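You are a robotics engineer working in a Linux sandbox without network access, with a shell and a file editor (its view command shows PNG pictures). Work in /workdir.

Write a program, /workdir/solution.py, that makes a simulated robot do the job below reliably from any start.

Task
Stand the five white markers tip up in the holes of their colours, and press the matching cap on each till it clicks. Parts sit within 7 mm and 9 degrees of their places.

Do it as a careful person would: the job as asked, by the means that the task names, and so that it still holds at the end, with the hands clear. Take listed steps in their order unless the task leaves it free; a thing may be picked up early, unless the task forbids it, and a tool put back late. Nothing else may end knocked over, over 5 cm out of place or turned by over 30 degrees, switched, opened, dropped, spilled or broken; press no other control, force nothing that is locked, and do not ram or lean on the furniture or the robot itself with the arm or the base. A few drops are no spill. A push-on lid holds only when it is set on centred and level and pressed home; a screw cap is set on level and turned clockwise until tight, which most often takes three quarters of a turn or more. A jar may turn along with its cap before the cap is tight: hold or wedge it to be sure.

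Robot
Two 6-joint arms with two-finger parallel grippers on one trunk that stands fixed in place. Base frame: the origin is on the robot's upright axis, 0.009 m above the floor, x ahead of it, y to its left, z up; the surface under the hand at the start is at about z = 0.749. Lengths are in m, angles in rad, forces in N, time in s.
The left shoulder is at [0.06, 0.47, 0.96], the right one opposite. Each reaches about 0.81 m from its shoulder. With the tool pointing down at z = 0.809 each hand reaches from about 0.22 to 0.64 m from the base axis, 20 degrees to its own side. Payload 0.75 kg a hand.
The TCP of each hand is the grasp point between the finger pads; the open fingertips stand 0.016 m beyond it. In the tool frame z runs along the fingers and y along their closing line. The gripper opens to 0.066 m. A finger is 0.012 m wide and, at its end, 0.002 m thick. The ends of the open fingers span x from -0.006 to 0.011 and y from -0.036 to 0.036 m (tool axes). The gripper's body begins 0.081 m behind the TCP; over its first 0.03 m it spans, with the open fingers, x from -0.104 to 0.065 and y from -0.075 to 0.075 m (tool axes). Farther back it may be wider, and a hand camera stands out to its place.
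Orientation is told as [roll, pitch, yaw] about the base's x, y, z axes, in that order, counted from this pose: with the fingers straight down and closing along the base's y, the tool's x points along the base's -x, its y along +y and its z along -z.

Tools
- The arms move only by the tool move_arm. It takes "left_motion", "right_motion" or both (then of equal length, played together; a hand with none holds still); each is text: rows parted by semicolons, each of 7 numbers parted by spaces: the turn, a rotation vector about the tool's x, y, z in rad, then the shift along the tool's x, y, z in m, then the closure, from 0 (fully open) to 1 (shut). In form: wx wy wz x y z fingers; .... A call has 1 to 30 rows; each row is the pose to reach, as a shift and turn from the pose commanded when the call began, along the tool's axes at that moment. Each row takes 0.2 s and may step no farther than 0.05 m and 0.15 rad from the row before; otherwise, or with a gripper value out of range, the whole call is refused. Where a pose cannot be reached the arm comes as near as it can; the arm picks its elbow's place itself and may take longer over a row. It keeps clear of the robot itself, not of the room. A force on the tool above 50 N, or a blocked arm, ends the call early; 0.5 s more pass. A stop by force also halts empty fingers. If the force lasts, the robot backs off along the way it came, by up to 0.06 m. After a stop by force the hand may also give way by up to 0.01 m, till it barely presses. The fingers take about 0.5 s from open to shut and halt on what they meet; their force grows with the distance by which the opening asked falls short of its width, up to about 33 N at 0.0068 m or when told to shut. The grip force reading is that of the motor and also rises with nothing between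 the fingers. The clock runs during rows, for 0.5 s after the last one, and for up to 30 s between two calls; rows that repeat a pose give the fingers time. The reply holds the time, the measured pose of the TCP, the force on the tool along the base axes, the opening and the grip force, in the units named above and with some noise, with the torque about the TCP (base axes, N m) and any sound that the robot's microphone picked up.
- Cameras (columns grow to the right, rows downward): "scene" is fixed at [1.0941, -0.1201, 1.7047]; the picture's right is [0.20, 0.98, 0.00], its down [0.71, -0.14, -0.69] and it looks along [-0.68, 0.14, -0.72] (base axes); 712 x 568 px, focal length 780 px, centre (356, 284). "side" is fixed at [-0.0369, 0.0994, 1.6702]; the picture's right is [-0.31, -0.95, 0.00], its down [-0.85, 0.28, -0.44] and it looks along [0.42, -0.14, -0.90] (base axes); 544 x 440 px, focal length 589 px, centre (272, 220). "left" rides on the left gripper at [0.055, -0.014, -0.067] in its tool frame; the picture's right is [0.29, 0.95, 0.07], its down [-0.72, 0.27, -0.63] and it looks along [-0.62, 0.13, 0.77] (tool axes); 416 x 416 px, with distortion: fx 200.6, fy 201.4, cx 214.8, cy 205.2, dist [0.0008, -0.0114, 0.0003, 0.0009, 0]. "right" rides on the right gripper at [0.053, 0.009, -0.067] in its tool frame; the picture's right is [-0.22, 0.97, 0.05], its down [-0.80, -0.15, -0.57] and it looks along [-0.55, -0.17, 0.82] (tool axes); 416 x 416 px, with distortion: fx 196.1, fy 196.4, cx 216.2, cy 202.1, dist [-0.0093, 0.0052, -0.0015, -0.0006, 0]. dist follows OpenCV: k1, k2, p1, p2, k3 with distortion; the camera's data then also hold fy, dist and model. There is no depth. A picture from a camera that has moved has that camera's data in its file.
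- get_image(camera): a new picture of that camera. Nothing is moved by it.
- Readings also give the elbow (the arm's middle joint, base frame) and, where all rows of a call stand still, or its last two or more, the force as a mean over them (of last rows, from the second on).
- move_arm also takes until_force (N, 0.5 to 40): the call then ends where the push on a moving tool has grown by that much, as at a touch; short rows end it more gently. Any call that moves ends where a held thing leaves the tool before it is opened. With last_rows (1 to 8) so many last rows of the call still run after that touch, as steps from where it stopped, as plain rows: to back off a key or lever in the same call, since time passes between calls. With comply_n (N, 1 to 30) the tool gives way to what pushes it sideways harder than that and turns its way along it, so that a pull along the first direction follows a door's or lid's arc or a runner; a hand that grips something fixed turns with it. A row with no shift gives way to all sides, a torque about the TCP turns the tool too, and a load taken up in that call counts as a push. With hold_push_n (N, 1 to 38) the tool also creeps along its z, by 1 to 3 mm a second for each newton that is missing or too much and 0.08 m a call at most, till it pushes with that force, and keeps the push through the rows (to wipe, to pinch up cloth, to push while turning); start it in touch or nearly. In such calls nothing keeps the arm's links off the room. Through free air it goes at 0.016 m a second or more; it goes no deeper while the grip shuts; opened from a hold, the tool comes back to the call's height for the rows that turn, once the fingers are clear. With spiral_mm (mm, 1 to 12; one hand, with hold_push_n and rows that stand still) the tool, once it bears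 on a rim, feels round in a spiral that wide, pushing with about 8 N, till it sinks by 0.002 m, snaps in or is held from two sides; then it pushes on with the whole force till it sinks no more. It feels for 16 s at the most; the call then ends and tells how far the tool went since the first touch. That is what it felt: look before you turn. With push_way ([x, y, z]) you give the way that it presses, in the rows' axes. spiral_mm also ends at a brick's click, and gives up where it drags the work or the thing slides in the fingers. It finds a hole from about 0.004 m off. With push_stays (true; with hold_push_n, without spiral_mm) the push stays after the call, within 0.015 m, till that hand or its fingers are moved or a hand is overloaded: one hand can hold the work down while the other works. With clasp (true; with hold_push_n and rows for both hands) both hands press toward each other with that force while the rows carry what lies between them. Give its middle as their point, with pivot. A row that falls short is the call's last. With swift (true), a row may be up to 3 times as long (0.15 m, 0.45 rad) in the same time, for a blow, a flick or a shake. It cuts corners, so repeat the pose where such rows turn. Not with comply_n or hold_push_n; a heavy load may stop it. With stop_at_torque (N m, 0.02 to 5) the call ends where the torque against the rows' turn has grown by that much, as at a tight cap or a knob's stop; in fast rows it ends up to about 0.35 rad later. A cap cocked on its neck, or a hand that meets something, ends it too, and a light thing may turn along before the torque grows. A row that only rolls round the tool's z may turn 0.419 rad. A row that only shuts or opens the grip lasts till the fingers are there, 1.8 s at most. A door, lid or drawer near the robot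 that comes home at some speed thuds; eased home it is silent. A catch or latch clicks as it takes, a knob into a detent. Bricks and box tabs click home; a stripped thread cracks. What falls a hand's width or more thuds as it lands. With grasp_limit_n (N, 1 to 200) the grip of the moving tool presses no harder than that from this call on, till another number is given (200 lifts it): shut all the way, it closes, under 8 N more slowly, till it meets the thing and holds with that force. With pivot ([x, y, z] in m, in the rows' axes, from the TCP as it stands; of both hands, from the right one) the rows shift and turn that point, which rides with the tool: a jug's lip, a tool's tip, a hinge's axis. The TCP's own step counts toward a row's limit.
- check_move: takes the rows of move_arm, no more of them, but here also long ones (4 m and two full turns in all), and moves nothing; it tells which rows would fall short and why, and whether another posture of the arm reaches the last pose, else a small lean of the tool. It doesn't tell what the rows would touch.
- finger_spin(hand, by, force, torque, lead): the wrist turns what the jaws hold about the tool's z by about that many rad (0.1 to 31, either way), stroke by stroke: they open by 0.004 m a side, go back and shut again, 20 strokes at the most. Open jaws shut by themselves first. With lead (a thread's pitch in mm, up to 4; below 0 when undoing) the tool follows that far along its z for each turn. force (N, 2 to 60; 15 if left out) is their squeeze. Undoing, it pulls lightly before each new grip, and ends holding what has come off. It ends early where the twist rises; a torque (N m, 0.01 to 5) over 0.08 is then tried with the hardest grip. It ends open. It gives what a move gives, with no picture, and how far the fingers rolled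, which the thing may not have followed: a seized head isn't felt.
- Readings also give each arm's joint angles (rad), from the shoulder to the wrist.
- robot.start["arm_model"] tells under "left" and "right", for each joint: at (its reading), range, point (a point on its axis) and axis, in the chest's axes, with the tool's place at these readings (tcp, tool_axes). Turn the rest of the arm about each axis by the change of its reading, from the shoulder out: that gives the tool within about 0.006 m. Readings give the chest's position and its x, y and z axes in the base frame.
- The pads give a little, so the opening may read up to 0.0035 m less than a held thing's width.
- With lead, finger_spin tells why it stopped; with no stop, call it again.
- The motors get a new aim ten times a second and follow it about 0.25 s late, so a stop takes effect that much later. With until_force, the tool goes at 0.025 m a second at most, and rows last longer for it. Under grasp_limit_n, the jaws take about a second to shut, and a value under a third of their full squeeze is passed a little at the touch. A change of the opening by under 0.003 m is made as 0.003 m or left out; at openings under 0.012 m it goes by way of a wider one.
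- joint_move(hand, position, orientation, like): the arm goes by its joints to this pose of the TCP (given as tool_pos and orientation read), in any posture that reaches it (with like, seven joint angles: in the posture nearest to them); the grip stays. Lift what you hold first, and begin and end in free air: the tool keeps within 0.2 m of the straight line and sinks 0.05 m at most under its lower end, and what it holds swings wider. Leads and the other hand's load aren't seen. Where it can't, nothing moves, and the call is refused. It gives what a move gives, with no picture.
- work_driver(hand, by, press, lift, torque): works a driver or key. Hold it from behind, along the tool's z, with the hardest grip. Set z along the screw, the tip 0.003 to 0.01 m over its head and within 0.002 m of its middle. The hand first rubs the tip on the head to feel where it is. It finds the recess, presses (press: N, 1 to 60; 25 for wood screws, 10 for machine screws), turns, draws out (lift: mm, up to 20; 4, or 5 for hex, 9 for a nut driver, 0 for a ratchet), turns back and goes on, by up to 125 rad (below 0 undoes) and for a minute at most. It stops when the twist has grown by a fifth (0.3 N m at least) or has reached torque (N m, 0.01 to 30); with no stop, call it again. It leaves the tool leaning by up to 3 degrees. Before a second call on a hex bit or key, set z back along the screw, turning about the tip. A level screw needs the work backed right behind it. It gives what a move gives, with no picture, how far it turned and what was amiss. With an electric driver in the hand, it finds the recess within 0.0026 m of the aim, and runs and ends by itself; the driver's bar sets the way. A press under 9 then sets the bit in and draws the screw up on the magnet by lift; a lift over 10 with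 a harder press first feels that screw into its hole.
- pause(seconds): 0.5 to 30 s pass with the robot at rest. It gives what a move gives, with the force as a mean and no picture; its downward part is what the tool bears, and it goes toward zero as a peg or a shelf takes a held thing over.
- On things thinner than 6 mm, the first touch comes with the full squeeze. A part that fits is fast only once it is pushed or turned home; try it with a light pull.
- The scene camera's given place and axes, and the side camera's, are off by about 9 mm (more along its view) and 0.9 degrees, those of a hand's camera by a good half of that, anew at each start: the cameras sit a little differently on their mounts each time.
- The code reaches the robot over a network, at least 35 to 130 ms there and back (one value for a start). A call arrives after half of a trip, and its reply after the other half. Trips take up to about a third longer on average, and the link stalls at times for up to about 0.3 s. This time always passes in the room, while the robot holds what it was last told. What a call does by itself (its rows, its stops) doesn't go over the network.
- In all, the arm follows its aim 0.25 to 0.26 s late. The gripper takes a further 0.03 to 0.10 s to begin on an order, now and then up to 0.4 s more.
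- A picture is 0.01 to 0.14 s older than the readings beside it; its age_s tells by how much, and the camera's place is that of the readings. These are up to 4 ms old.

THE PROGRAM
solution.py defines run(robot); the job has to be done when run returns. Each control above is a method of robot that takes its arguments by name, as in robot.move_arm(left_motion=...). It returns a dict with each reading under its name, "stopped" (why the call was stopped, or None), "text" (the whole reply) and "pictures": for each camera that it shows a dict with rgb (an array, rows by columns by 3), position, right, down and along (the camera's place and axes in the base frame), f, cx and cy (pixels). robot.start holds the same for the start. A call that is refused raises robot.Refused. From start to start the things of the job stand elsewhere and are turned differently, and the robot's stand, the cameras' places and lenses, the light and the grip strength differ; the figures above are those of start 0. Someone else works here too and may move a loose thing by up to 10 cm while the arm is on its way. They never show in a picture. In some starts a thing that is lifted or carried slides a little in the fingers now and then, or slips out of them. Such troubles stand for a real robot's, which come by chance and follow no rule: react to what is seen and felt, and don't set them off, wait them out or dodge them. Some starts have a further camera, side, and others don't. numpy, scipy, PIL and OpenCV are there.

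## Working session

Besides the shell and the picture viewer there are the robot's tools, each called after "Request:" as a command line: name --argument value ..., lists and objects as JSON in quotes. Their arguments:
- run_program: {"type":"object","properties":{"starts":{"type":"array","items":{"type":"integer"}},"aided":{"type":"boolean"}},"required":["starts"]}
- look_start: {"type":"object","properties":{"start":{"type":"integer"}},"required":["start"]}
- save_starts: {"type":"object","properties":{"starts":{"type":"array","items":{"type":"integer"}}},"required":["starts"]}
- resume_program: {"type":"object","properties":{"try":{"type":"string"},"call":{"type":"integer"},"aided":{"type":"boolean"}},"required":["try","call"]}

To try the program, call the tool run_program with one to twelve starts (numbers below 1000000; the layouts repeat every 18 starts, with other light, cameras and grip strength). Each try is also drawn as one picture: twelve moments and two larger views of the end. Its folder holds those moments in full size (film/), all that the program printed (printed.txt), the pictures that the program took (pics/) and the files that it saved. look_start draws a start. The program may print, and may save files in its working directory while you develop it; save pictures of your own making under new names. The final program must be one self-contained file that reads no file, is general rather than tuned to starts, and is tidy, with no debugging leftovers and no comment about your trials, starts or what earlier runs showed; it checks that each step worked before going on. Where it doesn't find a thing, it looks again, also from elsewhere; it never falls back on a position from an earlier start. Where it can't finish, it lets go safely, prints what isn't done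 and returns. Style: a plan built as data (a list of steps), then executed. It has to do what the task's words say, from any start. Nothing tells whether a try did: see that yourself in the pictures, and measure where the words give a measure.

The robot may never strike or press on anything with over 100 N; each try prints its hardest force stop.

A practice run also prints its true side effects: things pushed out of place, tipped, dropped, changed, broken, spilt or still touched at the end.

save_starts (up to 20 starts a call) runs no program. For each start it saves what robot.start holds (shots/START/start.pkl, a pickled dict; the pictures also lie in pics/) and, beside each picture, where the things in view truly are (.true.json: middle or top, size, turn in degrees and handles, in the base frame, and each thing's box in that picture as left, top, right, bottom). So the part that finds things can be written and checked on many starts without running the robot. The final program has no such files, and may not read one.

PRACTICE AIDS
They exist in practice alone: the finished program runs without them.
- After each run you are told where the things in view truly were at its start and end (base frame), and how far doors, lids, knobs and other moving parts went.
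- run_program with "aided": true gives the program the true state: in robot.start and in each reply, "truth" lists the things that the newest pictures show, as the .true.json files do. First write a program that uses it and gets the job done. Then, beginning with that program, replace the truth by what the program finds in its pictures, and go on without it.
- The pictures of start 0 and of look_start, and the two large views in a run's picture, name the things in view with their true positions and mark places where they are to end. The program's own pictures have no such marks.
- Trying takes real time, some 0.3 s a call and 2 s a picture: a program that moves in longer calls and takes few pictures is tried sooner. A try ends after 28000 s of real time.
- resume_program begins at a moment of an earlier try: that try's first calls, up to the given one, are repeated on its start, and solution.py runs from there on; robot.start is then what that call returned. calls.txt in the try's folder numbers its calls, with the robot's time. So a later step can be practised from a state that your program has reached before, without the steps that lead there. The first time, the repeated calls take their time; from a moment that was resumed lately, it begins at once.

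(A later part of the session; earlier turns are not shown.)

Request:
run_program --starts '[206,207,208,209,210,211,212,213,214,215,216,217]'

```text
start 206: the program ran to its end; ended at 637 s after 470 calls; force stops 0; side effects: none; picture: runs/019_start206/film.png
truly, at the start (base frame, m): marker stand middle [0.451, -0.152, 0.784], turned -92.0 degrees; red brush marker middle [0.44, -0.013, 0.768], turned 84.0 degrees; orange brush marker middle [0.404, 0.106, 0.768], turned -64.0 degrees; green brush marker middle [0.4, -0.353, 0.768], turned -105.0 degrees; blue brush marker middle [0.346, -0.109, 0.768], turned 162.0 degrees; purple brush marker middle [0.396, -0.298, 0.768], turned 93.0 degrees; red marker cap middle [0.304, 0.061, 0.768], turned -155.0 degrees; orange marker cap middle [0.315, -0.264, 0.768], turned 145.0 degrees; green marker cap middle [0.308, -0.2, 0.768], turned 18.0 degrees; blue marker cap middle [0.383, -0.217, 0.768], turned -97.0 degrees; purple marker cap middle [0.398, -0.141, 0.768], turned -90.0 degrees; flower print scrap middle [0.617, 0.077, 0.763], turned -158.0 degrees; sky blue brush end cap middle [0.563, 0.264, 0.768], turned -7.0 degrees; light yellow fine end cap middle [0.674, 0.062, 0.77], turned -148.0 degrees; trial print card middle [0.665, 0.123, 0.763], turned -22.0 degrees; slate grey brush end cap middle [0.613, 0.255, 0.768], turned 0.0 degrees
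truly, at the end (base frame, m): marker stand middle [0.451, -0.152, 0.784], turned -92.0 degrees; red brush marker middle [0.454, -0.074, 0.832], turned -105.0 degrees; orange brush marker middle [0.452, -0.113, 0.832], turned -96.0 degrees; green brush marker middle [0.452, -0.152, 0.832], turned -91.0 degrees; blue brush marker middle [0.45, -0.191, 0.832], turned -89.0 degrees; purple brush marker middle [0.449, -0.23, 0.832], turned -92.0 degrees; red marker cap middle [0.454, -0.074, 0.883], turned 178.0 degrees; orange marker cap middle [0.452, -0.113, 0.883], turned 179.0 degrees; green marker cap middle [0.452, -0.152, 0.883], turned 178.0 degrees; blue marker cap middle [0.45, -0.191, 0.883], turned 178.0 degrees; purple marker cap middle [0.449, -0.23, 0.883], turned 179.0 degrees; white thumb nut middle [0.281, -0.648, 0.789], turned -40.0 degrees; cassette middle [0.454, -0.591, 0.769], turned -145.0 degrees; runner cover middle [0.283, -0.65, 0.777], turned -40.0 degrees; refill middle [0.279, -0.647, 0.772], turned -40.0 degrees; purple runner middle [0.283, -0.65, 0.778], turned -40.0 degrees
All five markers stand in their holes, capped.

start 207: the program ran to its end; ended at 733 s after 515 calls; force stops 0; side effects: none; picture: runs/019_start207/film.png
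truly, at the start (base frame, m): marker stand middle [0.47, 0.188, 0.788], turned -82.0 degrees; red brush marker middle [0.41, -0.025, 0.772], turned 82.0 degrees; orange brush marker middle [0.406, 0.014, 0.772], turned -92.0 degrees; green brush marker middle [0.397, 0.354, 0.772], turned -79.0 degrees; blue brush marker middle [0.395, 0.411, 0.772], turned -76.0 degrees; purple brush marker middle [0.339, 0.197, 0.772], turned -31.0 degrees; red marker cap middle [0.371, -0.091, 0.772], turned 63.0 degrees; orange marker cap middle [0.283, 0.331, 0.772], turned 33.0 degrees; green marker cap middle [0.351, 0.084, 0.772], turned -103.0 degrees; blue marker cap middle [0.399, 0.222, 0.772], turned -105.0 degrees; purple marker cap middle [0.412, 0.08, 0.772], turned 111.0 degrees; flower print scrap middle [0.597, 0.43, 0.767], turned -148.0 degrees; light yellow fine end cap middle [0.655, 0.424, 0.774], turned -139.0 degrees; trial print card middle [0.637, 0.483, 0.767], turned -12.0 degrees; sky blue brush end cap middle [0.513, 0.605, 0.772], turned 2.0 degrees; stamped umbrella card middle [0.658, 0.485, 0.767], turned 0.0 degrees
truly, at the end (base frame, m): marker stand middle [0.47, 0.189, 0.788], turned -82.0 degrees; red brush marker middle [0.46, 0.266, 0.836], turned -83.0 degrees; orange brush marker middle [0.465, 0.227, 0.836], turned -82.0 degrees; green brush marker middle [0.47, 0.188, 0.836], turned -83.0 degrees; blue brush marker middle [0.476, 0.15, 0.836], turned -82.0 degrees; purple brush marker middle [0.481, 0.112, 0.836], turned -81.0 degrees; red marker cap middle [0.46, 0.266, 0.887], turned -176.0 degrees; orange marker cap middle [0.465, 0.227, 0.887], turned -175.0 degrees; green marker cap middle [0.47, 0.188, 0.887], turned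 -159.0 degrees; blue marker cap middle [0.476, 0.15, 0.887], turned -169.0 degrees; purple marker cap middle [0.481, 0.112, 0.887], turned -171.0 degrees; white thumb nut middle [0.422, -0.265, 0.794], turned -123.0 degrees; runner cover middle [0.42, -0.267, 0.781], turned -123.0 degrees; refill middle [0.423, -0.263, 0.776], turned -123.0 degrees; purple runner middle [0.42, -0.267, 0.783], turned -123.0 degrees; sky blue brush end cap middle [0.513, 0.605, 0.772], turned 2.0 degrees
truly, parts that move: tape runner roller turns from 0 (shut) to 360 (open) degrees: 0 at the start, 0 to 0 on the way, 0 at the end
Trying to put the red cap on: the red cap is no longer where it was.
All five markers stand in their holes, capped.

start 208: the program ran to its end; ended at 664 s after 510 calls; force stops 0; side effects: none; picture: runs/019_start208/film.png
truly, at the start (base frame, m): marker stand middle [0.336, 0.198, 0.771], turned -82.0 degrees; red brush marker middle [0.258, 0.382, 0.755], turned 96.0 degrees; orange brush marker middle [0.3, 0.335, 0.755], turned -94.0 degrees; green brush marker middle [0.334, 0.007, 0.755], turned -76.0 degrees; blue brush marker middle [0.342, 0.056, 0.755], turned 104.0 degrees; purple brush marker middle [0.235, 0.218, 0.755], turned -170.0 degrees; red marker cap middle [0.21, 0.039, 0.755], turned 140.0 degrees; orange marker cap middle [0.285, 0.109, 0.755], turned -97.0 degrees; green marker cap middle [0.279, 0.497, 0.755], turned -169.0 degrees; blue marker cap middle [0.325, -0.056, 0.755], turned 2.0 degrees; purple marker cap middle [0.244, -0.082, 0.755], turned 118.0 degrees; flower print scrap middle [0.472, 0.451, 0.75], turned -147.0 degrees; light yellow fine end cap middle [0.53, 0.447,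 0.758], turned -138.0 degrees; trial print card middle [0.511, 0.506, 0.751], turned -12.0 degrees; clear tape runner middle [0.596, -0.011, 0.76], turned -84.0 degrees; stamped umbrella card middle [0.532, 0.508, 0.75], turned 1.0 degrees
truly, at the end (base frame, m): marker stand middle [0.336, 0.198, 0.771], turned -82.0 degrees; red brush marker middle [0.326, 0.276, 0.819], turned 120.0 degrees; orange brush marker middle [0.331, 0.237, 0.819], turned 117.0 degrees; green brush marker middle [0.336, 0.199, 0.819], turned 119.0 degrees; blue brush marker middle [0.341, 0.16, 0.819], turned 119.0 degrees; purple brush marker middle [0.346, 0.121, 0.819], turned -58.0 degrees; red marker cap middle [0.326, 0.276, 0.871], turned -170.0 degrees; orange marker cap middle [0.331, 0.237, 0.871], turned -172.0 degrees; green marker cap middle [0.336, 0.199, 0.871], turned 155.0 degrees; blue marker cap middle [0.341, 0.16, 0.871], turned -174.0 degrees; purple marker cap middle [0.346, 0.121, 0.871], turned -160.0 degrees; white thumb nut middle [0.259, -0.319, 0.778], turned -69.0 degrees; runner cover middle [0.26, -0.321, 0.765], turned -69.0 degrees; flower print scrap middle [0.472, 0.451, 0.75], turned -147.0 degrees; refill middle [0.258, -0.316, 0.76], turned -69.0 degrees; sky blue brush end cap middle [0.385, 0.626, 0.755], turned 3.0 degrees
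truly, parts that move: tape runner roller turns from 0 (shut) to 360 (open) degrees: 0 at the start, 0 to 0 on the way, 0 at the end
Trying to put the blue cap on: the blue cap is no longer where it was.
All five markers stand in their holes, capped.

start 209: the program ran to its end; ended at 719 s after 530 calls; force stops 0; side effects: none; picture: runs/019_start209/film.png
truly, at the start (base frame, m): marker stand middle [0.508, 0.046, 0.786], turned -100.0 degrees; red brush marker middle [0.447, -0.083, 0.77], turned -95.0 degrees; orange brush marker middle [0.449, -0.142, 0.77], turned -84.0 degrees; green brush marker middle [0.369, 0.005, 0.77], turned 160.0 degrees; blue brush marker middle [0.404, 0.113, 0.77], turned 104.0 degrees; purple brush marker middle [0.489, 0.248, 0.77], turned 82.0 degrees; red marker cap middle [0.371, 0.207, 0.77], turned 81.0 degrees; orange marker cap middle [0.442, 0.054, 0.77], turned 85.0 degrees; green marker cap middle [0.352, -0.11, 0.77], turned 50.0 degrees; blue marker cap middle [0.484, 0.198, 0.77], turned -155.0 degrees; purple marker cap middle [0.542, -0.121, 0.772], turned 174.0 degrees; white thumb nut middle [0.325, -0.364, 0.793], turned -59.0 degrees; runner cover middle [0.326, -0.366, 0.78], turned -59.0 degrees; refill middle [0.323, -0.361, 0.775], turned -59.0 degrees; purple runner middle [0.326, -0.366, 0.781], turned -59.0 degrees; cassette middle [0.472, -0.39, 0.772], turned -74.0 degrees
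truly, at the end (base frame, m): marker stand middle [0.508, 0.046, 0.786], turned -100.0 degrees; red brush marker middle [0.521, 0.123, 0.835], turned -58.0 degrees; orange brush marker middle [0.515, 0.085, 0.835], turned -70.0 degrees; green brush marker middle [0.508, 0.047, 0.835], turned -78.0 degrees; blue brush marker middle [0.5, 0.008, 0.835], turned -100.0 degrees; purple brush marker middle [0.495, -0.031, 0.835], turned -98.0 degrees; red marker cap middle [0.521, 0.123, 0.886], turned 168.0 degrees; orange marker cap middle [0.515, 0.085, 0.886], turned 176.0 degrees; green marker cap middle [0.508, 0.047, 0.886], turned -170.0 degrees; blue marker cap middle [0.5, 0.008, 0.886], turned -139.0 degrees; purple marker cap middle [0.495, -0.031, 0.886], turned -165.0 degrees; white thumb nut middle [0.325, -0.364, 0.793], turned -59.0 degrees; runner cover middle [0.326, -0.366, 0.78], turned -59.0 degrees; refill middle [0.323, -0.361, 0.775], turned -59.0 degrees; purple runner middle [0.326, -0.366, 0.781], turned -59.0 degrees; cassette middle [0.472, -0.39, 0.772], turned -74.0 degrees
truly, parts that move: tape runner roller turns from 0 (shut) to 360 (open) degrees: -0 at the start, -0 to -0 on the way, -0 at the end
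Trying to stand the blue marker in its hole: the blue marker is no longer where it was.
All five markers stand in their holes, capped.

start 210: the program ran to its end; ended at 619 s after 458 calls; force stops 0; side effects: none; picture: runs/019_start210/film.png
truly, at the start (base frame, m): marker stand middle [0.459, 0.078, 0.784], turned -102.0 degrees; red brush marker middle [0.368, 0.249, 0.768], turned 91.0 degrees; orange brush marker middle [0.397, -0.185, 0.768], turned -90.0 degrees; green brush marker middle [0.409, -0.075, 0.768], turned 80.0 degrees; blue brush marker middle [0.433, 0.209, 0.768], turned -91.0 degrees; purple brush marker middle [0.329, 0.156, 0.768], turned 174.0 degrees; red marker cap middle [0.304, -0.149, 0.768], turned -84.0 degrees; orange marker cap middle [0.289, 0.163, 0.768], turned 128.0 degrees; green marker cap middle [0.365, 0.003, 0.768], turned 153.0 degrees; blue marker cap middle [0.385, 0.105, 0.768], turned 135.0 degrees; purple marker cap middle [0.342, 0.305, 0.768], turned -98.0 degrees; white thumb nut middle [0.334, -0.403, 0.792], turned -51.0 degrees; runner cover middle [0.335, -0.405, 0.778], turned -51.0 degrees; refill middle [0.332, -0.401, 0.773], turned -51.0 degrees; purple runner middle [0.335, -0.405, 0.78], turned -51.0 degrees; flower print scrap middle [0.616, 0.314, 0.763], turned -154.0 degrees
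truly, at the end (base frame, m): marker stand middle [0.457, 0.076, 0.784], turned -102.0 degrees; red brush marker middle [0.472, 0.15, 0.83], turned -97.0 degrees; orange brush marker middle [0.465, 0.113, 0.83], turned -58.0 degrees; green brush marker middle [0.457, 0.076, 0.83], turned -72.0 degrees; blue brush marker middle [0.45, 0.039, 0.83], turned -104.0 degrees; purple brush marker middle [0.443, 0.002, 0.83], turned -101.0 degrees; red marker cap middle [0.473, 0.15, 0.88], turned 168.0 degrees; orange marker cap middle [0.465, 0.113, 0.88], turned 173.0 degrees; green marker cap middle [0.457, 0.076, 0.88], turned 137.0 degrees; blue marker cap middle [0.45, 0.039, 0.88], turned 172.0 degrees; purple marker cap middle [0.443, 0.002, 0.88], turned 148.0 degrees; white thumb nut middle [0.334, -0.403, 0.792], turned -51.0 degrees; runner cover middle [0.335, -0.405, 0.778], turned -51.0 degrees; refill middle [0.332, -0.401, 0.773], turned -51.0 degrees; purple runner middle [0.335, -0.405, 0.78], turned -51.0 degrees; cassette middle [0.494, -0.409, 0.769], turned -43.0 degrees
truly, parts that move: tape runner roller turns from 0 (shut) to 360 (open) degrees: 0 at the start, 0 to 0 on the way, 0 at the end
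All five markers stand in their holes, capped.

start 211: the program ran to its end; ended at 726 s after 551 calls; force stops 0; side effects: none; picture: runs/019_start211/film.png
truly, at the start (base frame, m): marker stand middle [0.367, -0.252, 0.787], turned -177.0 degrees; red brush marker middle [0.366, 0.153, 0.772], turned 75.0 degrees; orange brush marker middle [0.285, -0.011, 0.772], turned -172.0 degrees; green brush marker middle [0.37, 0.231, 0.772], turned -93.0 degrees; blue brush marker middle [0.38, -0.19, 0.772], turned -90.0 degrees; purple brush marker middle [0.372, -0.106, 0.772], turned 96.0 degrees; red marker cap middle [0.342, 0.271, 0.772], turned -43.0 degrees; orange marker cap middle [0.426, 0.087, 0.772], turned -14.0 degrees; green marker cap middle [0.335, -0.032, 0.772], turned -76.0 degrees; blue marker cap middle [0.384, 0.017, 0.772], turned -112.0 degrees; purple marker cap middle [0.365, 0.057, 0.772], turned 29.0 degrees; white thumb nut middle [0.289, -0.442, 0.797], turned -96.0 degrees; runner cover middle [0.288, -0.444, 0.783], turned -96.0 degrees; refill middle [0.289, -0.439, 0.777], turned -96.0 degrees; cassette middle [0.461, -0.457, 0.773], turned -50.0 degrees; purple runner middle [0.288, -0.444, 0.784], turned -96.0 degrees
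truly, at the end (base frame, m): marker stand middle [0.365, -0.253, 0.787], turned -177.0 degrees; red brush marker middle [0.44, -0.249, 0.834], turned 6.0 degrees; orange brush marker middle [0.402, -0.252, 0.834], turned 3.0 degrees; green brush marker middle [0.365, -0.253, 0.834], turned 3.0 degrees; blue brush marker middle [0.328, -0.254, 0.834], turned 3.0 degrees; purple brush marker middle [0.29, -0.257, 0.834], turned 23.0 degrees; red marker cap middle [0.44, -0.249, 0.883], turned -58.0 degrees; orange marker cap middle [0.402, -0.252, 0.883], turned -116.0 degrees; green marker cap middle [0.365, -0.253, 0.883], turned -30.0 degrees; blue marker cap middle [0.328, -0.254, 0.883], turned -94.0 degrees; purple marker cap middle [0.29, -0.257, 0.883], turned -98.0 degrees; white thumb nut middle [0.289, -0.442, 0.797], turned -96.0 degrees; runner cover middle [0.288, -0.444, 0.783], turned -96.0 degrees; refill middle [0.289, -0.439, 0.777], turned -96.0 degrees; purple runner middle [0.288, -0.444, 0.784], turned -96.0 degrees; cassette middle [0.461, -0.457, 0.773], turned -50.0 degrees
truly, parts that move: tape runner roller turns from 0 (shut) to 360 (open) degrees: 0 at the start, 0 to 0 on the way, 0 at the end
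All five markers stand in their holes, capped.

start 212: the program ran to its end; ended at 732 s after 524 calls; force stops 0; side effects: none; picture: runs/019_start212/film.png
truly, at the start (base frame, m): marker stand middle [0.424, 0.137, 0.778], turned 84.0 degrees; red brush marker middle [0.445, -0.02, 0.763], turned -91.0 degrees; orange brush marker middle [0.435, 0.346, 0.763], turned -105.0 degrees; green brush marker middle [0.342, 0.13, 0.763], turned 175.0 degrees; blue brush marker middle [0.442, 0.268, 0.763], turned -88.0 degrees; purple brush marker middle [0.417, -0.063, 0.763], turned -95.0 degrees; red marker cap middle [0.518, -0.143, 0.763], turned 120.0 degrees; orange marker cap middle [0.334, 0.343, 0.763], turned -98.0 degrees; green marker cap middle [0.431, 0.444, 0.763], turned -86.0 degrees; blue marker cap middle [0.53, -0.068, 0.763], turned -90.0 degrees; purple marker cap middle [0.326, 0.259, 0.763], turned -159.0 degrees; white thumb nut middle [0.386, -0.332, 0.784], turned -94.0 degrees; runner cover middle [0.386, -0.334, 0.771], turned -94.0 degrees; refill middle [0.386, -0.33, 0.767], turned -94.0 degrees; purple runner middle [0.386, -0.334, 0.773], turned -94.0 degrees; cassette middle [0.521, -0.345, 0.764], turned -50.0 degrees
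truly, at the end (base frame, m): marker stand middle [0.424, 0.138, 0.778], turned 83.0 degrees; red brush marker middle [0.416, 0.063, 0.825], turned -86.0 degrees; orange brush marker middle [0.42, 0.101, 0.825], turned -94.0 degrees; green brush marker middle [0.425, 0.139, 0.825], turned -96.0 degrees; blue brush marker middle [0.43, 0.176, 0.825], turned -96.0 degrees; purple brush marker middle [0.434, 0.213, 0.825], turned -87.0 degrees; red marker cap middle [0.416, 0.063, 0.875], turned -167.0 degrees; orange marker cap middle [0.42, 0.101, 0.875], turned 168.0 degrees; green marker cap middle [0.425, 0.139, 0.875], turned -122.0 degrees; blue marker cap middle [0.43, 0.176, 0.875], turned 151.0 degrees; purple marker cap middle [0.434, 0.213, 0.875], turned -141.0 degrees; white thumb nut middle [0.386, -0.332, 0.784], turned -94.0 degrees; runner cover middle [0.386, -0.334, 0.771], turned -94.0 degrees; refill middle [0.386, -0.33, 0.767], turned -94.0 degrees; purple runner middle [0.386, -0.334, 0.773], turned -94.0 degrees; cassette middle [0.521, -0.345, 0.764], turned -50.0 degrees
All five markers stand in their holes, capped.

start 213: the program ran to its end; ended at 768 s after 567 calls; force stops 0; side effects: none; picture: runs/019_start213/film.png
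truly, at the start (base frame, m): marker stand middle [0.43, 0.049, 0.786], turned -89.0 degrees; red brush marker middle [0.371, -0.222, 0.77], turned 97.0 degrees; orange brush marker middle [0.315, 0.147, 0.77], turned -102.0 degrees; green brush marker middle [0.371, 0.238, 0.77], turned 71.0 degrees; blue brush marker middle [0.303, -0.104, 0.77], turned 85.0 degrees; purple brush marker middle [0.312, -0.014, 0.77], turned -11.0 degrees; red marker cap middle [0.455, 0.201, 0.77], turned -100.0 degrees; orange marker cap middle [0.416, -0.115, 0.77], turned 105.0 degrees; green marker cap middle [0.324, -0.167, 0.77], turned 176.0 degrees; blue marker cap middle [0.428, 0.313, 0.77], turned 126.0 degrees; purple marker cap middle [0.262, -0.01, 0.77], turned 38.0 degrees; white thumb nut middle [0.284, -0.396, 0.79], turned -38.0 degrees; runner cover middle [0.286, -0.397, 0.778], turned -38.0 degrees; refill middle [0.282, -0.395, 0.773], turned -38.0 degrees; purple runner middle [0.286, -0.397, 0.779], turned -38.0 degrees; clear tape runner middle [0.634, -0.209, 0.776], turned -93.0 degrees
truly, at the end (base frame, m): marker stand middle [0.43, 0.051, 0.786], turned -89.0 degrees; red brush marker middle [0.43, 0.129, 0.834], turned -60.0 degrees; orange brush marker middle [0.43, 0.09, 0.834], turned -90.0 degrees; green brush marker middle [0.431, 0.052, 0.834], turned -90.0 degrees; blue brush marker middle [0.43, 0.011, 0.834], turned -91.0 degrees; purple brush marker middle [0.432, -0.027, 0.834], turned -90.0 degrees; red marker cap middle [0.43, 0.129, 0.885], turned 149.0 degrees; orange marker cap middle [0.43, 0.09, 0.885], turned 169.0 degrees; green marker cap middle [0.431, 0.052, 0.885], turned -170.0 degrees; blue marker cap middle [0.43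, 0.011, 0.885], turned -161.0 degrees; purple marker cap middle [0.432, -0.027, 0.885], turned -161.0 degrees; white thumb nut middle [0.284, -0.396, 0.79], turned -38.0 degrees; runner cover middle [0.286, -0.397, 0.778], turned -38.0 degrees; refill middle [0.282, -0.395, 0.773], turned -38.0 degrees; purple runner middle [0.286, -0.397, 0.779], turned -38.0 degrees; cassette middle [0.416, -0.5, 0.771], turned -43.0 degrees
All five markers stand in their holes, capped.

start 214: the program ran to its end; ended at 685 s after 520 calls; force stops 0; side effects: none; picture: runs/019_start214/film.png
truly, at the start (base frame, m): marker stand middle [0.454, 0.049, 0.79], turned -94.0 degrees; red brush marker middle [0.413, 0.199, 0.774], turned -85.0 degrees; orange brush marker middle [0.339, 0.244, 0.774], turned 89.0 degrees; green brush marker middle [0.424, -0.092, 0.774], turned -88.0 degrees; blue brush marker middle [0.425, -0.13, 0.774], turned -89.0 degrees; purple brush marker middle [0.383, 0.093, 0.774], turned -9.0 degrees; red marker cap middle [0.31, -0.084, 0.774], turned 61.0 degrees; orange marker cap middle [0.436, 0.26, 0.774], turned 1.0 degrees; green marker cap middle [0.333, 0.015, 0.774], turned 44.0 degrees; blue marker cap middle [0.285, 0.051, 0.774], turned -45.0 degrees; purple marker cap middle [0.354, -0.211, 0.774], turned -57.0 degrees; white thumb nut middle [0.338, -0.423, 0.798], turned -65.0 degrees; runner cover middle [0.339, -0.425, 0.784], turned -65.0 degrees; refill middle [0.336, -0.421, 0.779], turned -65.0 degrees; cassette middle [0.459, -0.398, 0.775], turned -111.0 degrees; purple runner middle [0.339, -0.425, 0.786], turned -65.0 degrees
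truly, at the end (base frame, m): marker stand middle [0.454, 0.049, 0.79], turned -94.0 degrees; red brush marker middle [0.46, 0.126, 0.838], turned -96.0 degrees; orange brush marker middle [0.457, 0.088, 0.838], turned -96.0 degrees; green brush marker middle [0.454, 0.049, 0.838], turned -89.0 degrees; blue brush marker middle [0.451, 0.009, 0.838], turned -95.0 degrees; purple brush marker middle [0.448, -0.029, 0.838], turned -93.0 degrees; red marker cap middle [0.46, 0.126, 0.889], turned 170.0 degrees; orange marker cap middle [0.457, 0.088, 0.889], turned -169.0 degrees; green marker cap middle [0.454, 0.049, 0.889], turned 177.0 degrees; blue marker cap middle [0.451, 0.009, 0.889], turned -172.0 degrees; purple marker cap middle [0.448, -0.029, 0.889], turned 158.0 degrees; white thumb nut middle [0.338, -0.423, 0.798], turned -65.0 degrees; runner cover middle [0.339, -0.425, 0.784], turned -65.0 degrees; refill middle [0.336, -0.421, 0.779], turned -65.0 degrees; purple runner middle [0.339, -0.425, 0.786], turned -65.0 degrees; cassette middle [0.459, -0.398, 0.775], turned -111.0 degrees
Trying to put the green cap on: the green cap is no longer where it was.
All five markers stand in their holes, capped.

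start 215: the program ran to its end; ended at 653 s after 506 calls; force stops 0; side effects: none; picture: runs/019_start215/film.png
truly, at the start (base frame, m): marker stand middle [0.543, 0.026, 0.773], turned -167.0 degrees; red brush marker middle [0.432, -0.173, 0.756], turned 102.0 degrees; orange brush marker middle [0.447, 0.143, 0.756], turned -91.0 degrees; green brush marker middle [0.378, 0.026, 0.756], turned -173.0 degrees; blue brush marker middle [0.438, -0.105, 0.756], turned 78.0 degrees; purple brush marker middle [0.458, 0.227, 0.756], turned -121.0 degrees; red marker cap middle [0.439, -0.246, 0.756], turned -142.0 degrees; orange marker cap middle [0.349, -0.258, 0.756], turned -37.0 degrees; green marker cap middle [0.356, 0.288, 0.756], turned -117.0 degrees; blue marker cap middle [0.315, 0.084, 0.756], turned 142.0 degrees; purple marker cap middle [0.503, 0.273, 0.756], turned -101.0 degrees; white thumb nut middle [0.35, -0.389, 0.777], turned -84.0 degrees; runner cover middle [0.35, -0.391, 0.765], turned -84.0 degrees; refill middle [0.349, -0.387, 0.76], turned -84.0 degrees; purple runner middle [0.35, -0.391, 0.766], turned -84.0 degrees; happy easter strip middle [0.714, -0.006, 0.751], turned -138.0 degrees
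truly, at the end (base frame, m): marker stand middle [0.543, 0.026, 0.773], turned -167.0 degrees; red brush marker middle [0.617, 0.043, 0.822], turned -154.0 degrees; orange brush marker middle [0.58, 0.036, 0.822], turned -164.0 degrees; green brush marker middle [0.542, 0.026, 0.821], turned -18.0 degrees; blue brush marker middle [0.504, 0.018, 0.82], turned 8.0 degrees; purple brush marker middle [0.467, 0.009, 0.82], turned -168.0 degrees; red marker cap middle [0.616, 0.043, 0.873], turned 133.0 degrees; orange marker cap middle [0.579, 0.036, 0.872], turned -115.0 degrees; green marker cap middle [0.542, 0.026, 0.871], turned 109.0 degrees; blue marker cap middle [0.503, 0.018, 0.871], turned 124.0 degrees; purple marker cap middle [0.467, 0.009, 0.87], turned 111.0 degrees; white thumb nut middle [0.35, -0.389, 0.777], turned -84.0 degrees; runner cover middle [0.35, -0.391, 0.765], turned -84.0 degrees; refill middle [0.349, -0.387, 0.76], turned -84.0 degrees; purple runner middle [0.35, -0.391, 0.766], turned -84.0 degrees; cassette middle [0.515, -0.462, 0.757], turned -132.0 degrees
truly, parts that move: tape runner roller turns from 0 (shut) to 360 (open) degrees: -0 at the start, -0 to -0 on the way, -0 at the end
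All five markers stand in their holes, capped.

start 216: the program ran to its end; ended at 802 s after 579 calls; force stops 0; side effects: none; picture: runs/019_start216/film.png
truly, at the start (base frame, m): marker stand middle [0.422, 0.051, 0.773], turned -91.0 degrees; red brush marker middle [0.396, 0.196, 0.757], turned 95.0 degrees; orange brush marker middle [0.375, -0.184, 0.757], turned 72.0 degrees; green brush marker middle [0.348, 0.244, 0.757], turned -75.0 degrees; blue brush marker middle [0.322, 0.007, 0.757], turned 23.0 degrees; purple brush marker middle [0.416, -0.089, 0.757], turned 90.0 degrees; red marker cap middle [0.489, -0.133, 0.757], turned -6.0 degrees; orange marker cap middle [0.338, 0.281, 0.757], turned 30.0 degrees; green marker cap middle [0.281, -0.03, 0.757], turned 123.0 degrees; blue marker cap middle [0.448, 0.27, 0.757], turned -73.0 degrees; purple marker cap middle [0.483, 0.082, 0.757], turned -79.0 degrees; white thumb nut middle [0.388, -0.387, 0.778], turned -80.0 degrees; runner cover middle [0.388, -0.389, 0.765], turned -80.0 degrees; refill middle [0.388, -0.385, 0.761], turned -80.0 degrees; purple runner middle [0.388, -0.389, 0.767], turned -80.0 degrees; cassette middle [0.486, -0.379, 0.758], turned -88.0 degrees
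truly, at the end (base frame, m): marker stand middle [0.422, 0.051, 0.773], turned -91.0 degrees; red brush marker middle [0.425, 0.13, 0.821], turned -88.0 degrees; orange brush marker middle [0.423, 0.091, 0.821], turned -73.0 degrees; green brush marker middle [0.423, 0.052, 0.821], turned -91.0 degrees; blue brush marker middle [0.422, 0.012, 0.821], turned -91.0 degrees; purple brush marker middle [0.421, -0.027, 0.821], turned -86.0 degrees; red marker cap middle [0.425, 0.13, 0.873], turned -136.0 degrees; orange marker cap middle [0.423, 0.091, 0.873], turned -179.0 degrees; green marker cap middle [0.423, 0.052, 0.873], turned -158.0 degrees; blue marker cap middle [0.422, 0.012, 0.873], turned -153.0 degrees; purple marker cap middle [0.421, -0.027, 0.873], turned 149.0 degrees; white thumb nut middle [0.388, -0.387, 0.778], turned -80.0 degrees; runner cover middle [0.388, -0.389, 0.765], turned -80.0 degrees; refill middle [0.388, -0.385, 0.761], turned -80.0 degrees; purple runner middle [0.388, -0.389, 0.767], turned -80.0 degrees; cassette middle [0.486, -0.379, 0.758], turned -88.0 degrees
truly, parts that move: tape runner roller turns from 0 (shut) to 360 (open) degrees: 0 at the start, 0 to 0 on the way, 0 at the end
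Trying to stand the red marker in its hole: the red marker does not stand in its hole.
Trying to stand the green marker in its hole: the green marker is no longer where it was.
Trying to put the purple cap on: the purple cap is no longer where it was.
All five markers stand in their holes, capped.

start 217: the program ran to its end; ended at 667 s after 520 calls; force stops 0; side effects: none; picture: runs/019_start217/film.png
truly, at the start (base frame, m): marker stand middle [0.548, 0.132, 0.789], turned 173.0 degrees; red brush marker middle [0.371, 0.09, 0.772], turned -3.0 degrees; orange brush marker middle [0.469, 0.242, 0.772], turned 103.0 degrees; green brush marker middle [0.457, -0.024, 0.772], turned 96.0 degrees; blue brush marker middle [0.497, 0.046, 0.772], turned -106.0 degrees; purple brush marker middle [0.471, 0.333, 0.772], turned 108.0 degrees; red marker cap middle [0.356, -0.173, 0.772], turned -147.0 degrees; orange marker cap middle [0.36, 0.229, 0.772], turned -41.0 degrees; green marker cap middle [0.38, 0.289, 0.772], turned 63.0 degrees; blue marker cap middle [0.344, -0.086, 0.772], turned -113.0 degrees; purple marker cap middle [0.558, 0.317, 0.772], turned 105.0 degrees; white thumb nut middle [0.405, -0.351, 0.794], turned -47.0 degrees; sky blue brush end cap middle [0.625, 0.515, 0.772], turned -6.0 degrees; flower print scrap middle [0.683, 0.328, 0.767], turned -157.0 degrees; runner cover middle [0.407, -0.353, 0.781], turned -47.0 degrees; refill middle [0.404, -0.349, 0.776], turned -47.0 degrees
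truly, at the end (base frame, m): marker stand middle [0.546, 0.134, 0.789], turned 171.0 degrees; red brush marker middle [0.621, 0.121, 0.838], turned -170.0 degrees; orange brush marker middle [0.583, 0.127, 0.837], turned -178.0 degrees; green brush marker middle [0.545, 0.133, 0.837], turned 171.0 degrees; blue brush marker middle [0.508, 0.14, 0.836], turned 169.0 degrees; purple brush marker middle [0.47, 0.145, 0.836], turned 175.0 degrees; red marker cap middle [0.621, 0.121, 0.888], turned 101.0 degrees; orange marker cap middle [0.582, 0.127, 0.887], turned 91.0 degrees; green marker cap middle [0.544, 0.133, 0.887], turned 105.0 degrees; blue marker cap middle [0.508, 0.14, 0.886], turned 32.0 degrees; purple marker cap middle [0.469, 0.145, 0.886], turned 57.0 degrees; white thumb nut middle [0.405, -0.351, 0.794], turned -47.0 degrees; runner cover middle [0.407, -0.353, 0.781], turned -47.0 degrees; refill middle [0.404, -0.349, 0.776], turned -47.0 degrees; purple runner middle [0.407, -0.353, 0.783], turned -47.0 degrees; cassette middle [0.524, -0.34, 0.774], turned -47.0 degrees
All five markers stand in their holes, capped.
```

```bash
cd /workdir && python dev/rep.py 019
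```

```text
== 019_start206
  slid 93 stand the red marker [ 1.3 -0.6 -3.1  2. ] [0.8 0.9] 2.974
   cal 9 12 probes 1112111111 down 32 35 33 34 33 snaps 12 12 8 12 8 cov 1.0 1.0 1.0 1.0 1.0 | 251idbc0.44 305lean0.69 325idbc0.41
== 019_start207
   257 FAILED put the red cap on the red cap is no longer where it was
   cal 12 8 probes 11211011111 down 34 33 33 34 33 snaps 16 16 16 16 16 cov 1.0 1.0 1.0 1.0 1.0 | 142idoc0.41 266endsr3 338idoc0.41 351lean0.65 386lean0.65 439lean0.67 494lean0.67
== 019_start208
   263 FAILED put the blue cap on the blue cap is no longer where it was
   cal 11 5 probes 11112011111 down 34 33 35 33 33 snaps 12 8 8 12 12 cov 1.0 1.0 1.0 1.0 1.0 | 197hole0.60 241hole0.65 271endsb5 273endsb16 277endsb20 308idoc0.5 361endso12 363endso23 367endso24
== 019_start209
   184 FAILED stand the blue marker in its hole the blue marker is no longer where it was
   cal 12 11 probes 11101111121 down 25 31 33 35 33 snaps 12 12 16 16 16 cov 1.0 1.0 1.0 1.0 1.0 | 283lean0.67 335lean0.62 376lean0.54 437lean0.61 448lean0.68 505lean0.5
== 019_start210
   cal 12 10 probes 1212111111 down 30 36 34 33 33 snaps 4 4 4 4 8 cov 1.0 1.0 1.0 1.0 1.0 | 137idbc0.61 291lean0.66 434lean0.69
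== 019_start211
   cal 5 11 probes 2111211111 down 34 34 33 34 35 snaps 12 16 12 12 12 cov 1.0 1.0 1.0 1.0 1.0 | 151hole0.69 181hole0.68 267probeF14 287endsp-20 292endsp23 361lean0.65 426lean0.53 462lean0.59 526lean0.62
== 019_start212
  slid 248 stand the green marker [ 1.2 -0.6 -3.   3.2] [0.7 0.8] 5.155
  slid 256 stand the green marker [ 1.2 -0.7 -3.4  3. ] [0.7 0.8] 4.239
  slid 265 stand the green marker [-2.   1.2  5.8 -5.3] [0.6 0.8] 7.254
  slid 507 put the blue cap [ 1.2 -0.5 -2.7  9.3] [0.8 1. ] 2.609
   cal 13 10 probes 1213111111 down 32 34 34 34 34 snaps 20 20 16 16 16 cov 1.0 1.0 1.0 1.0 1.0 |
== 019_start213
   cal 12 10 probes 2211112111 down 31 35 32 34 35 snaps 16 16 16 24 20 cov 1.0 1.0 1.0 1.0 1.0 | 234grippedF17 542lean0.69
== 019_start214
  slid 269 stand the purple marker [-0.4  0.   0.5 -0.9] [0.8 0.9] 3.044
   403 FAILED put the green cap on the green cap is no longer where it was
   cal 12 11 probes 61351110111 down 33 33 35 35 34 snaps 12 16 12 16 12 cov 1.0 1.0 1.0 1.0 1.0 | 201idbc0.46 412endsg8 416endsg17 420endsg23
== 019_start215
   cal 13 11 probes 1112121111 down 35 34 35 32 32 snaps 8 4 12 12 8 cov 1.0 1.0 1.0 1.0 1.0 | 307lean0.67 318lean0.67 363lean0.56 409lean0.42 443lean0.47 482lean0.42
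== 019_start216
   124 FAILED stand the red marker in its hole the red marker does not stand in its hole
   126 moved purple cap [-177.4    5.4   -0.1]
   127 HEARD heard: thud stand the red marker
   201 FAILED stand the green marker in its hole the green marker is no longer where it was
   521 FAILED put the purple cap on the purple cap is no longer where it was
   cal 11 9 probes 1110141111101 down 33 33 35 33 33 34 snaps 12 8 12 12 12 cov 1.0 1.0 1.0 1.0 1.0 | 105grippedF38 107load0.05 112load0.04 115load0.08 124lean0.0 536idpc0.56 536endsp2 539endsp5
== 019_start217
  slid 433 put the blue cap [ 0.   0.1  2.4 -6.2] [0.6 0.8] 2.787
   cal 10 9 probes 1211111111 down 32 35 33 34 33 snaps 12 16 12 16 12 cov 1.0 1.0 1.0 1.0 1.0 | 65idrc0.59 296lean0.63
```

```bash
cd /workdir && grep -n "" runs/019_start216/trace.txt | sed -n 18,110p | cut -c1-220; ls runs/019_start216 | head -60
```

```text
18:62 ends purple cap 60.746
19:62 STEP keep the orange marker within reach
20:62 STEP keep the green marker within reach
21:62 STEP keep the blue marker within reach
22:62 STEP keep the purple marker within reach
23:64 stand [-0.1 -0.  -0. ] [0.93, 0.98]
24:64 plan purple marker 0.553 right (0.052, 0.42, 0.1, 0, 0.024) [1.0, 0.85, 0.72, 1.0, 0.85, 0.72] None
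25:64 STEP keep the red cap within reach
26:64 STEP keep the orange cap within reach
27:64 STEP keep the green cap within reach
28:64 STEP keep the blue cap within reach
29:64 STEP keep the purple cap within reach
30:66 stand [-0. -0. -0.] [0.93, 0.98]
31:66 plan purple cap -0.722 left (0.019, 0.15, 0, 0, 0.024) [1.0, 0.85, 0.72, 1.0, 0.85, 0.72] ('left', (0.017, 0, 0, 1.5707963267948966, 0.046), array([537.1, 128.9, 758.6]))
32:69 take purple cap [ 0.8  0.2 -0.2] 0.885
33:69 ends purple cap 39.138
34:74 take purple cap [-0.8 -0.  -0.6] 0.952
35:74 ends purple cap 44.392
36:79 gripped 0.034 [-1.6  1.9  1.1] [ 2.  -0.4  9.4] [ 1.9 16.9 10.1] [  0.1 -57.3  -2.1]
37:81 load 0.034 [ 2.  17.2 10.  -2. ] [ 2.  17.4  9.9 -2. ] [ 2.  17.2 10.  -2. ] [1.0, 1.0] 0.315
38:88 plan purple cap 1.000 left (0.019, 0.42, 0, 0, 0.024) [1.0, 0.85, 0.72, 1.0, 0.85, 0.72] None
39:88 STEP stand the red marker in its hole
40:90 stand [ 0.  0. -0.] [0.88, 0.9]
41:90 identify blue cap []
42:90 identify purple cap [0.3]
43:90 plan red marker 0.703 left (0.052, 0.42, 0, 0, 0.024) [1.0, 0.85, 0.72, 0.78, 0.69, 0.59] None
44:93 take red marker [ 0.4 -0.2 -0.6] 0.900
45:97 take red marker [ 0.3 -0.1  0.1] 0.887
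46:105 gripped 0.034 [-1.4  2.3 37.9] [-10.5  -7.4  21.7] [37.1 -8.  44.7] [-51.6   0.6 -24.9]
47:107 load 0.034 [ 34.9  -0.   44.7 -25.7] [ 21.8  -0.2  64.7 -53. ] [ 34.9  -0.   44.7 -25.7] [0.04, 0.05] 32.756
48:112 stand [-0. -0. -0.] [0.93, 0.98]
49:112 hole [ 0.2 -1.4  0. ] 0.838
50:112 load 0.034 [ 36.    0.   44.7 -25.7] [40.3  0.2 26.8 -5.4] [ 36.3   0.   44.2 -25.2] [0.02, 0.04] 27.209
51:115 load 0.034 [ 36.3   0.   44.2 -25.2] [42.9 -0.  29.7 -7.4] [ 36.3   0.   44.2 -25.2] [0.0, 0.08] 26.661
52:119 probe [-0.6  0.8 -5.4] [-1.5  2.3  2.4]
53:120 down 32.613 [-1.1  2.3  2.6]
54:124 lean [  0.    0.  -39.3] [ 0.   0.  57.3] [0]
55:124 lined [0. 0. 0.] 0.000
56:124 FAILED stand the red marker in its hole the red marker does not stand in its hole
57:124 STEP stand the red marker in its hole
58:126 stand [ 0.  0. -0.] [0.93, 0.98]
59:126 identify purple cap [0.78, 0.63, 0.27]
60:126 moved purple cap [-177.4    5.4   -0.1]
61:127 HEARD heard: thud
62:129 stand [ 0.  0. -0.] [0.93, 0.98]
63:129 identify red marker [0.92, 0.59]
64:132 identify red marker [0.9, 0.49]
65:132 plan red marker 0.395 left (0.052, 0.42, 0, 0, 0.024) [1.0, 0.85, 0.72, 0.79, 0.69, 0.59] None
66:135 take red marker [ 0.4 -1.  -0.6] 0.884
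67:137 take red marker [-0.   0.7 -0.5] 0.905
68:144 gripped 0.014 [ 3.1 -1.9 -0.1] [ 2.5 -0.4 11.3] [50.7 -0.5 33.1] [-52.2   0.1 -23.6]
69:146 load 0.014 [ 50.7   0.3  33.  -24.3] [ 50.8   0.2  32.2 -24. ] [ 50.7   0.3  33.  -24.3] [0.93, 0.95] 0.636
70:151 stand [-0. -0. -0.] [0.93, 0.98]
71:151 hole [ 0.1 -1.1  0.1] 0.939
72:151 load 0.014 [ 50.6   0.1  33.  -24.3] [ 50.7  -0.1  32.4 -24.3] [ 50.7   0.1  32.8 -24.3] [0.85, 0.85] 1.086
73:153 load 0.014 [ 50.8  -0.2  32.7 -24.3] [ 51.1  -0.5  31.3 -23.3] [ 50.8  -0.2  32.7 -24.3] [0.85, 0.86] 0.888
74:155 probe [ 0.1  1.  -5.7] [-0.9  2.8  2. ]
75:156 down 33.414 [-2.4  2.5  2.6]
76:160 lean [ -0.1  -0.2 -39.1] [-0.4 -0.5 57.3] [1.0]
77:160 lined [-0.   0.1  0. ] 0.887
78:160 STEP stand the orange marker in its hole
79:162 stand [-0.  0.  0.] [0.89, 0.96]
80:162 identify purple cap [0.28, 0]
81:162 plan orange marker 0.965 right (0.052, 0.42, 0, 0, 0.024) [1.0, 0.85, 0.72, 0.96, 0.82, 0.7] None
82:167 take orange marker [0.2 1.  0.2] 0.936
83:171 take orange marker [-0.2 -0.   0.7] 0.914
84:173 gripped 0.014 [ 0.3 -0.5  2.4] [ 2.   0.3 11.1] [50.4  0.7 32.3] [-52.5  -0.4 -23. ]
85:175 load 0.014 [ 50.8   0.1  32.4 -23.6] [ 50.7   0.   32.8 -24. ] [ 50.8   0.1  32.4 -23.6] [0.95, 0.97] 0.438
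86:180 stand [ 0.  0. -0.] [0.9, 0.95]
87:180 hole [-0.9  0.7  0.3] 0.878
88:180 load 0.014 [ 50.8   0.2  32.4 -23.7] [ 50.7   0.1  33.  -24.3] [ 50.7   0.1  32.8 -23.8] [0.78, 0.8] 1.147
89:183 load 0.014 [ 50.8   0.   32.7 -23.8] [ 52.4   0.9  28.6 -20.4] [ 50.8   0.   32.7 -23.8] [0.77, 0.77] 5.491
90:189 probe [-1.6 -1.6 -7.4] [ 0.2 -1.5  1.9]
91:190 down 34.543 [-3.  -6.2  2.2]
92:194 lean [ -0.2  -0.  -39.1] [-0.8 -0.5 57.3] [0.96]
93:194 lined [-0.  0.  0.] 0.903
94:194 STEP stand the green marker in its hole
95:196 stand [ 0. -0.  0.] [0.92, 0.93]
96:196 identify purple cap [0.28]
97:196 plan green marker 1.000 left (0.052, 0.42, 0, 0, 0.024) [1.0, 0.85, 0.72, 0.99, 0.84, 0.72] None
98:201 take green marker [0. 0. 0.] 0.000
99:201 FAILED stand the green marker in its hole the green marker is no longer where it was
100:201 STEP stand the green marker in its hole
101:203 stand [-0. -0.  0.] [0.92, 0.94]
102:203 identify purple cap [0.26]
103:206 stand [ 0. -0.  0.] [0.92, 0.93]
104:206 identify green marker [0.88, 0.59]
105:209 identify green marker [0.86, 0.57]
106:209 plan green marker -0.716 right (0.052, 0.42, -0.1, 0, 0.024) [1.0, 0.85, 0.72, 0.99, 0.84, 0.72] ('left', (0.035, 0.35, 0, 3.141592653589793, 0.024), array([300.4, 164.4, 758.6]))
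107:213 take green marker [-0.3 -0.1 -0.8] 0.900
108:215 take green marker [ 0.3  0.  -0.3] 0.903
109:217 gripped 0.014 [-0.9  0.4  2.3] [ 2.5  0.6 10.8] [-30.8   0.5  -1.6] [53.7  0.2 20. ]
110:219 load 0.014 [-30.5  -0.   -1.6  20.3] [-31.   -0.   -1.1  19.5] [-30.5  -0.   -1.6  20.3] [0.91, 0.92] 3.163
calls.txt
d0069_purple_cap.jpg
d0074_purple_cap.jpg
d0081_purple_cap.jpg
d0093_red_marker.jpg
d0097_red_marker.jpg
d0107_red_marker.jpg
d0112_red_marker.jpg
d0115_red_marker.jpg
d0124_red_marker.jpg
d0135_red_marker.jpg
d0137_red_marker.jpg
d0146_red_marker.jpg
d0151_red_marker.jpg
d0153_red_marker.jpg
d0160_red_marker.jpg
d0167_orange_marker.jpg
d0171_orange_marker.jpg
d0175_orange_marker.jpg
d0180_orange_marker.jpg
d0183_orange_marker.jpg
d0194_orange_marker.jpg
d0201_green_marker.jpg
d0213_green_marker.jpg
d0215_green_marker.jpg
d0219_green_marker.jpg
d0227_green_marker.jpg
d0229_green_marker.jpg
d0234_green_marker.jpg
d0238_green_marker.jpg
d0240_green_marker.jpg
d0251_green_marker.jpg
d0256_blue_marker.jpg
d0259_blue_marker.jpg
d0263_blue_marker.jpg
d0267_blue_marker.jpg
d0269_blue_marker.jpg
d0274_blue_marker.jpg
d0282_blue_marker.jpg
d0292_blue_marker.jpg
d0299_blue_marker.jpg
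d0307_purple_marker.jpg
d0309_purple_marker.jpg
d0316_purple_marker.jpg
d0321_purple_marker.jpg
d0323_purple_marker.jpg
d0331_purple_marker.jpg
d0336_red_cap.jpg
d0338_red_cap.jpg
d0345_red_cap.jpg
d0357_red_cap.jpg
d0360_red_cap.jpg
d0370_red_cap.jpg
d0373_red_cap.jpg
d0380_red_cap.jpg
d0380_red_marker.jpg
d0402_orange_cap.jpg
d0406_orange_cap.jpg
d0408_orange_cap.jpg
d0414_orange_cap.jpg
```

```bash
cd /workdir && sed -n 95,135p runs/019_start216/calls.txt | cut -c1-160; cat dev/mo.py dev/pic.py dev/replay.py
```

```text
95 172.9 s move_arm
96 174.1 s move_arm
97 174.2 s get_image
98 175.8 s move_arm
99 177.0 s move_arm
100 177.8 s move_arm
101 178.6 s move_arm
102 179.4 s move_arm
103 180.3 s move_arm
104 181.1 s move_arm
105 182.1 s move_arm
106 184.5 s move_arm
107 184.6 s get_image
108 189.5 s move_arm
109 190.9 s move_arm
110 191.0 s get_image
111 191.1 s get_image
112 191.3 s get_image
113 193.9 s move_arm
114 195.3 s move_arm
115 195.4 s get_image
116 196.8 s move_arm
117 197.8 s move_arm
118 198.6 s move_arm
119 200.6 s move_arm
120 202.2 s move_arm
121 203.3 s move_arm
122 204.9 s move_arm
123 205.9 s move_arm
124 206.0 s get_image
125 206.2 s get_image
126 206.3 s get_image
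127 210.6 s move_arm
128 210.7 s get_image
129 210.8 s get_image
130 212.3 s move_arm
131 215.0 s move_arm
132 215.1 s get_image
133 216.6 s move_arm
134 220.4 s move_arm
135 220.5 s get_image
import sys,cv2,numpy as np
# mo.py cols scale files...
cols=int(sys.argv[1]);sc=float(sys.argv[2]);ims=[]
for f in sys.argv[3:]:
    im=cv2.imread(f);im=cv2.resize(im,None,fx=sc,fy=sc,interpolation=cv2.INTER_CUBIC if sc>1 else cv2.INTER_AREA)
    if ims: im=cv2.resize(im,ims[0].shape[1::-1])
    cv2.putText(im,f.split('/')[-1][:-4],(3,14),0,.45,(0,255,255),1);ims.append(im)
while len(ims)%cols: ims.append(ims[0]*0)
cv2.imwrite('/workdir/dev/v.png',np.vstack([np.hstack(ims[i:i+cols]) for i in range(0,len(ims),cols)]))
import sys
from replay import *
S,L=load('/workdir/runs/'+sys.argv[1]);print(*[L[int(n)-1][2]['file'] for n in sys.argv[2:]])
import sys,pickle,glob,os; sys.path.insert(0,'/workdir/dev')
import sol
from sol import *
np.set_printoptions(precision=1,suppress=True,linewidth=220,legacy='1.25')
def load(folder):
    f=open(folder+'/rec.pkl','rb');S=pickle.load(f);L=[]
    while True:
        try: L.append(pickle.load(f))
        except Exception: break
    pics=sorted((p for p in glob.glob(folder+'/pics/*.png') if not os.path.basename(p).startswith('000')),key=lambda p:int(os.path.basename(p).split('_')[0]))
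    for e,p in zip([e for e in L if e[0]=='get_image'],pics):
        assert e[1]['camera'] in p;e[2]['file']=p
    return S,L
class Replay:
    class Refused(Exception): pass
    def __init__(s,folder): s.start,s.L=load(folder);s.n=0
    def reply(s,i):
        name,kw,r=s.L[i]
        if name=='get_image':
            c=kw['camera'];r=dict(r);r['pictures']={c:dict(r['pictures'][c],rgb=cv2.imread(r['file'])[...,::-1].copy())}
        return r
    def get_image(s,camera):
        while s.L[s.n][0]!='get_image' or s.L[s.n][1]['camera']!=camera: s.n+=1
        s.n+=1;return s.reply(s.n-1)
    def move_arm(s,**kw):
        if s.L[s.n][0]=='move_arm': s.n+=1
        return next(e[2] for e in s.L[s.n-1::-1] if e[0]=='move_arm')
def at(w,n):
    """state after call n (1-based); returns the picture if that call was one"""
    r=w.robot;last=next(e[2] for e in r.L[n-1::-1] if e[0]=='move_arm')
    for a in w.arms: a.read(last)
    r.n=n-1
    if r.L[n-1][0]=='get_image': return w.look(r.L[n-1][1]['camera'])
def surveyed(folder):
    r=Replay(folder);w=World(r);N=int(next(l for l in open(folder+'/trace.txt') if 'identify' in l).split()[0])
    P=[p for p in (at(w,n) for n in range(1,N+1)) if p]
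    for a in w.arms:
        Q=[p for p in P if p.camera==a.side];a.camera_in_tool=locate_fingers(a,Q)
        for p in Q: mask_fingers(p,a.camera_in_tool)
    w.calibrate(P);return w,P
sol.trace=lambda *a:None
sol.draw=lambda *a:None
sol.trace_heard=lambda *a:None
import json
def truth(folder):
    s=folder.rstrip('/').split('start')[-1];T={}
    for f in glob.glob(f'/workdir/shots/{s}/pics/*.true.json'): T.update({t['name']:t for t in json.load(open(f))['things']})
    return T
def cached(folder):
    """world after the survey, and the call numbers of its pictures"""
    f=folder+'/world.pkl'
    if not os.path.exists(f):
        w,P=surveyed(folder)
        for parts in (w.markers,w.caps): identify(w,parts.values(),P)
        pickle.dump(dict(err={n:c.errors for n,c in w.cameras.items()},cit=[a.camera_in_tool for a in w.arms],w={k:getattr(w,k) for k in 'whites insets table scale paints'.split()},order=w.stand.order,stand=w.stand.pose,parts=[p.pose for p in w.parts]),open(f,'wb'))
    d=pickle.load(open(f,'rb'));w=World(Replay(folder));w.__dict__.update(d['w']);w.calibrated=True
    for n,c in w.cameras.items(): c.errors=d['err'][n]
    for a,c in zip(w.arms,d['cit']): a.camera_in_tool=c
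    w.stand=Stand(d['order']);w.stand.pose=d['stand']
    for p,q in zip(w.parts,d['parts']): p.pose,p.state=q,'lying'
    N=int(next(l for l in open(folder+'/trace.txt') if 'identify' in l).split()[0])
    return w,[n for n in range(1,N+1) if w.robot.L[n-1][0]=='get_image']
```

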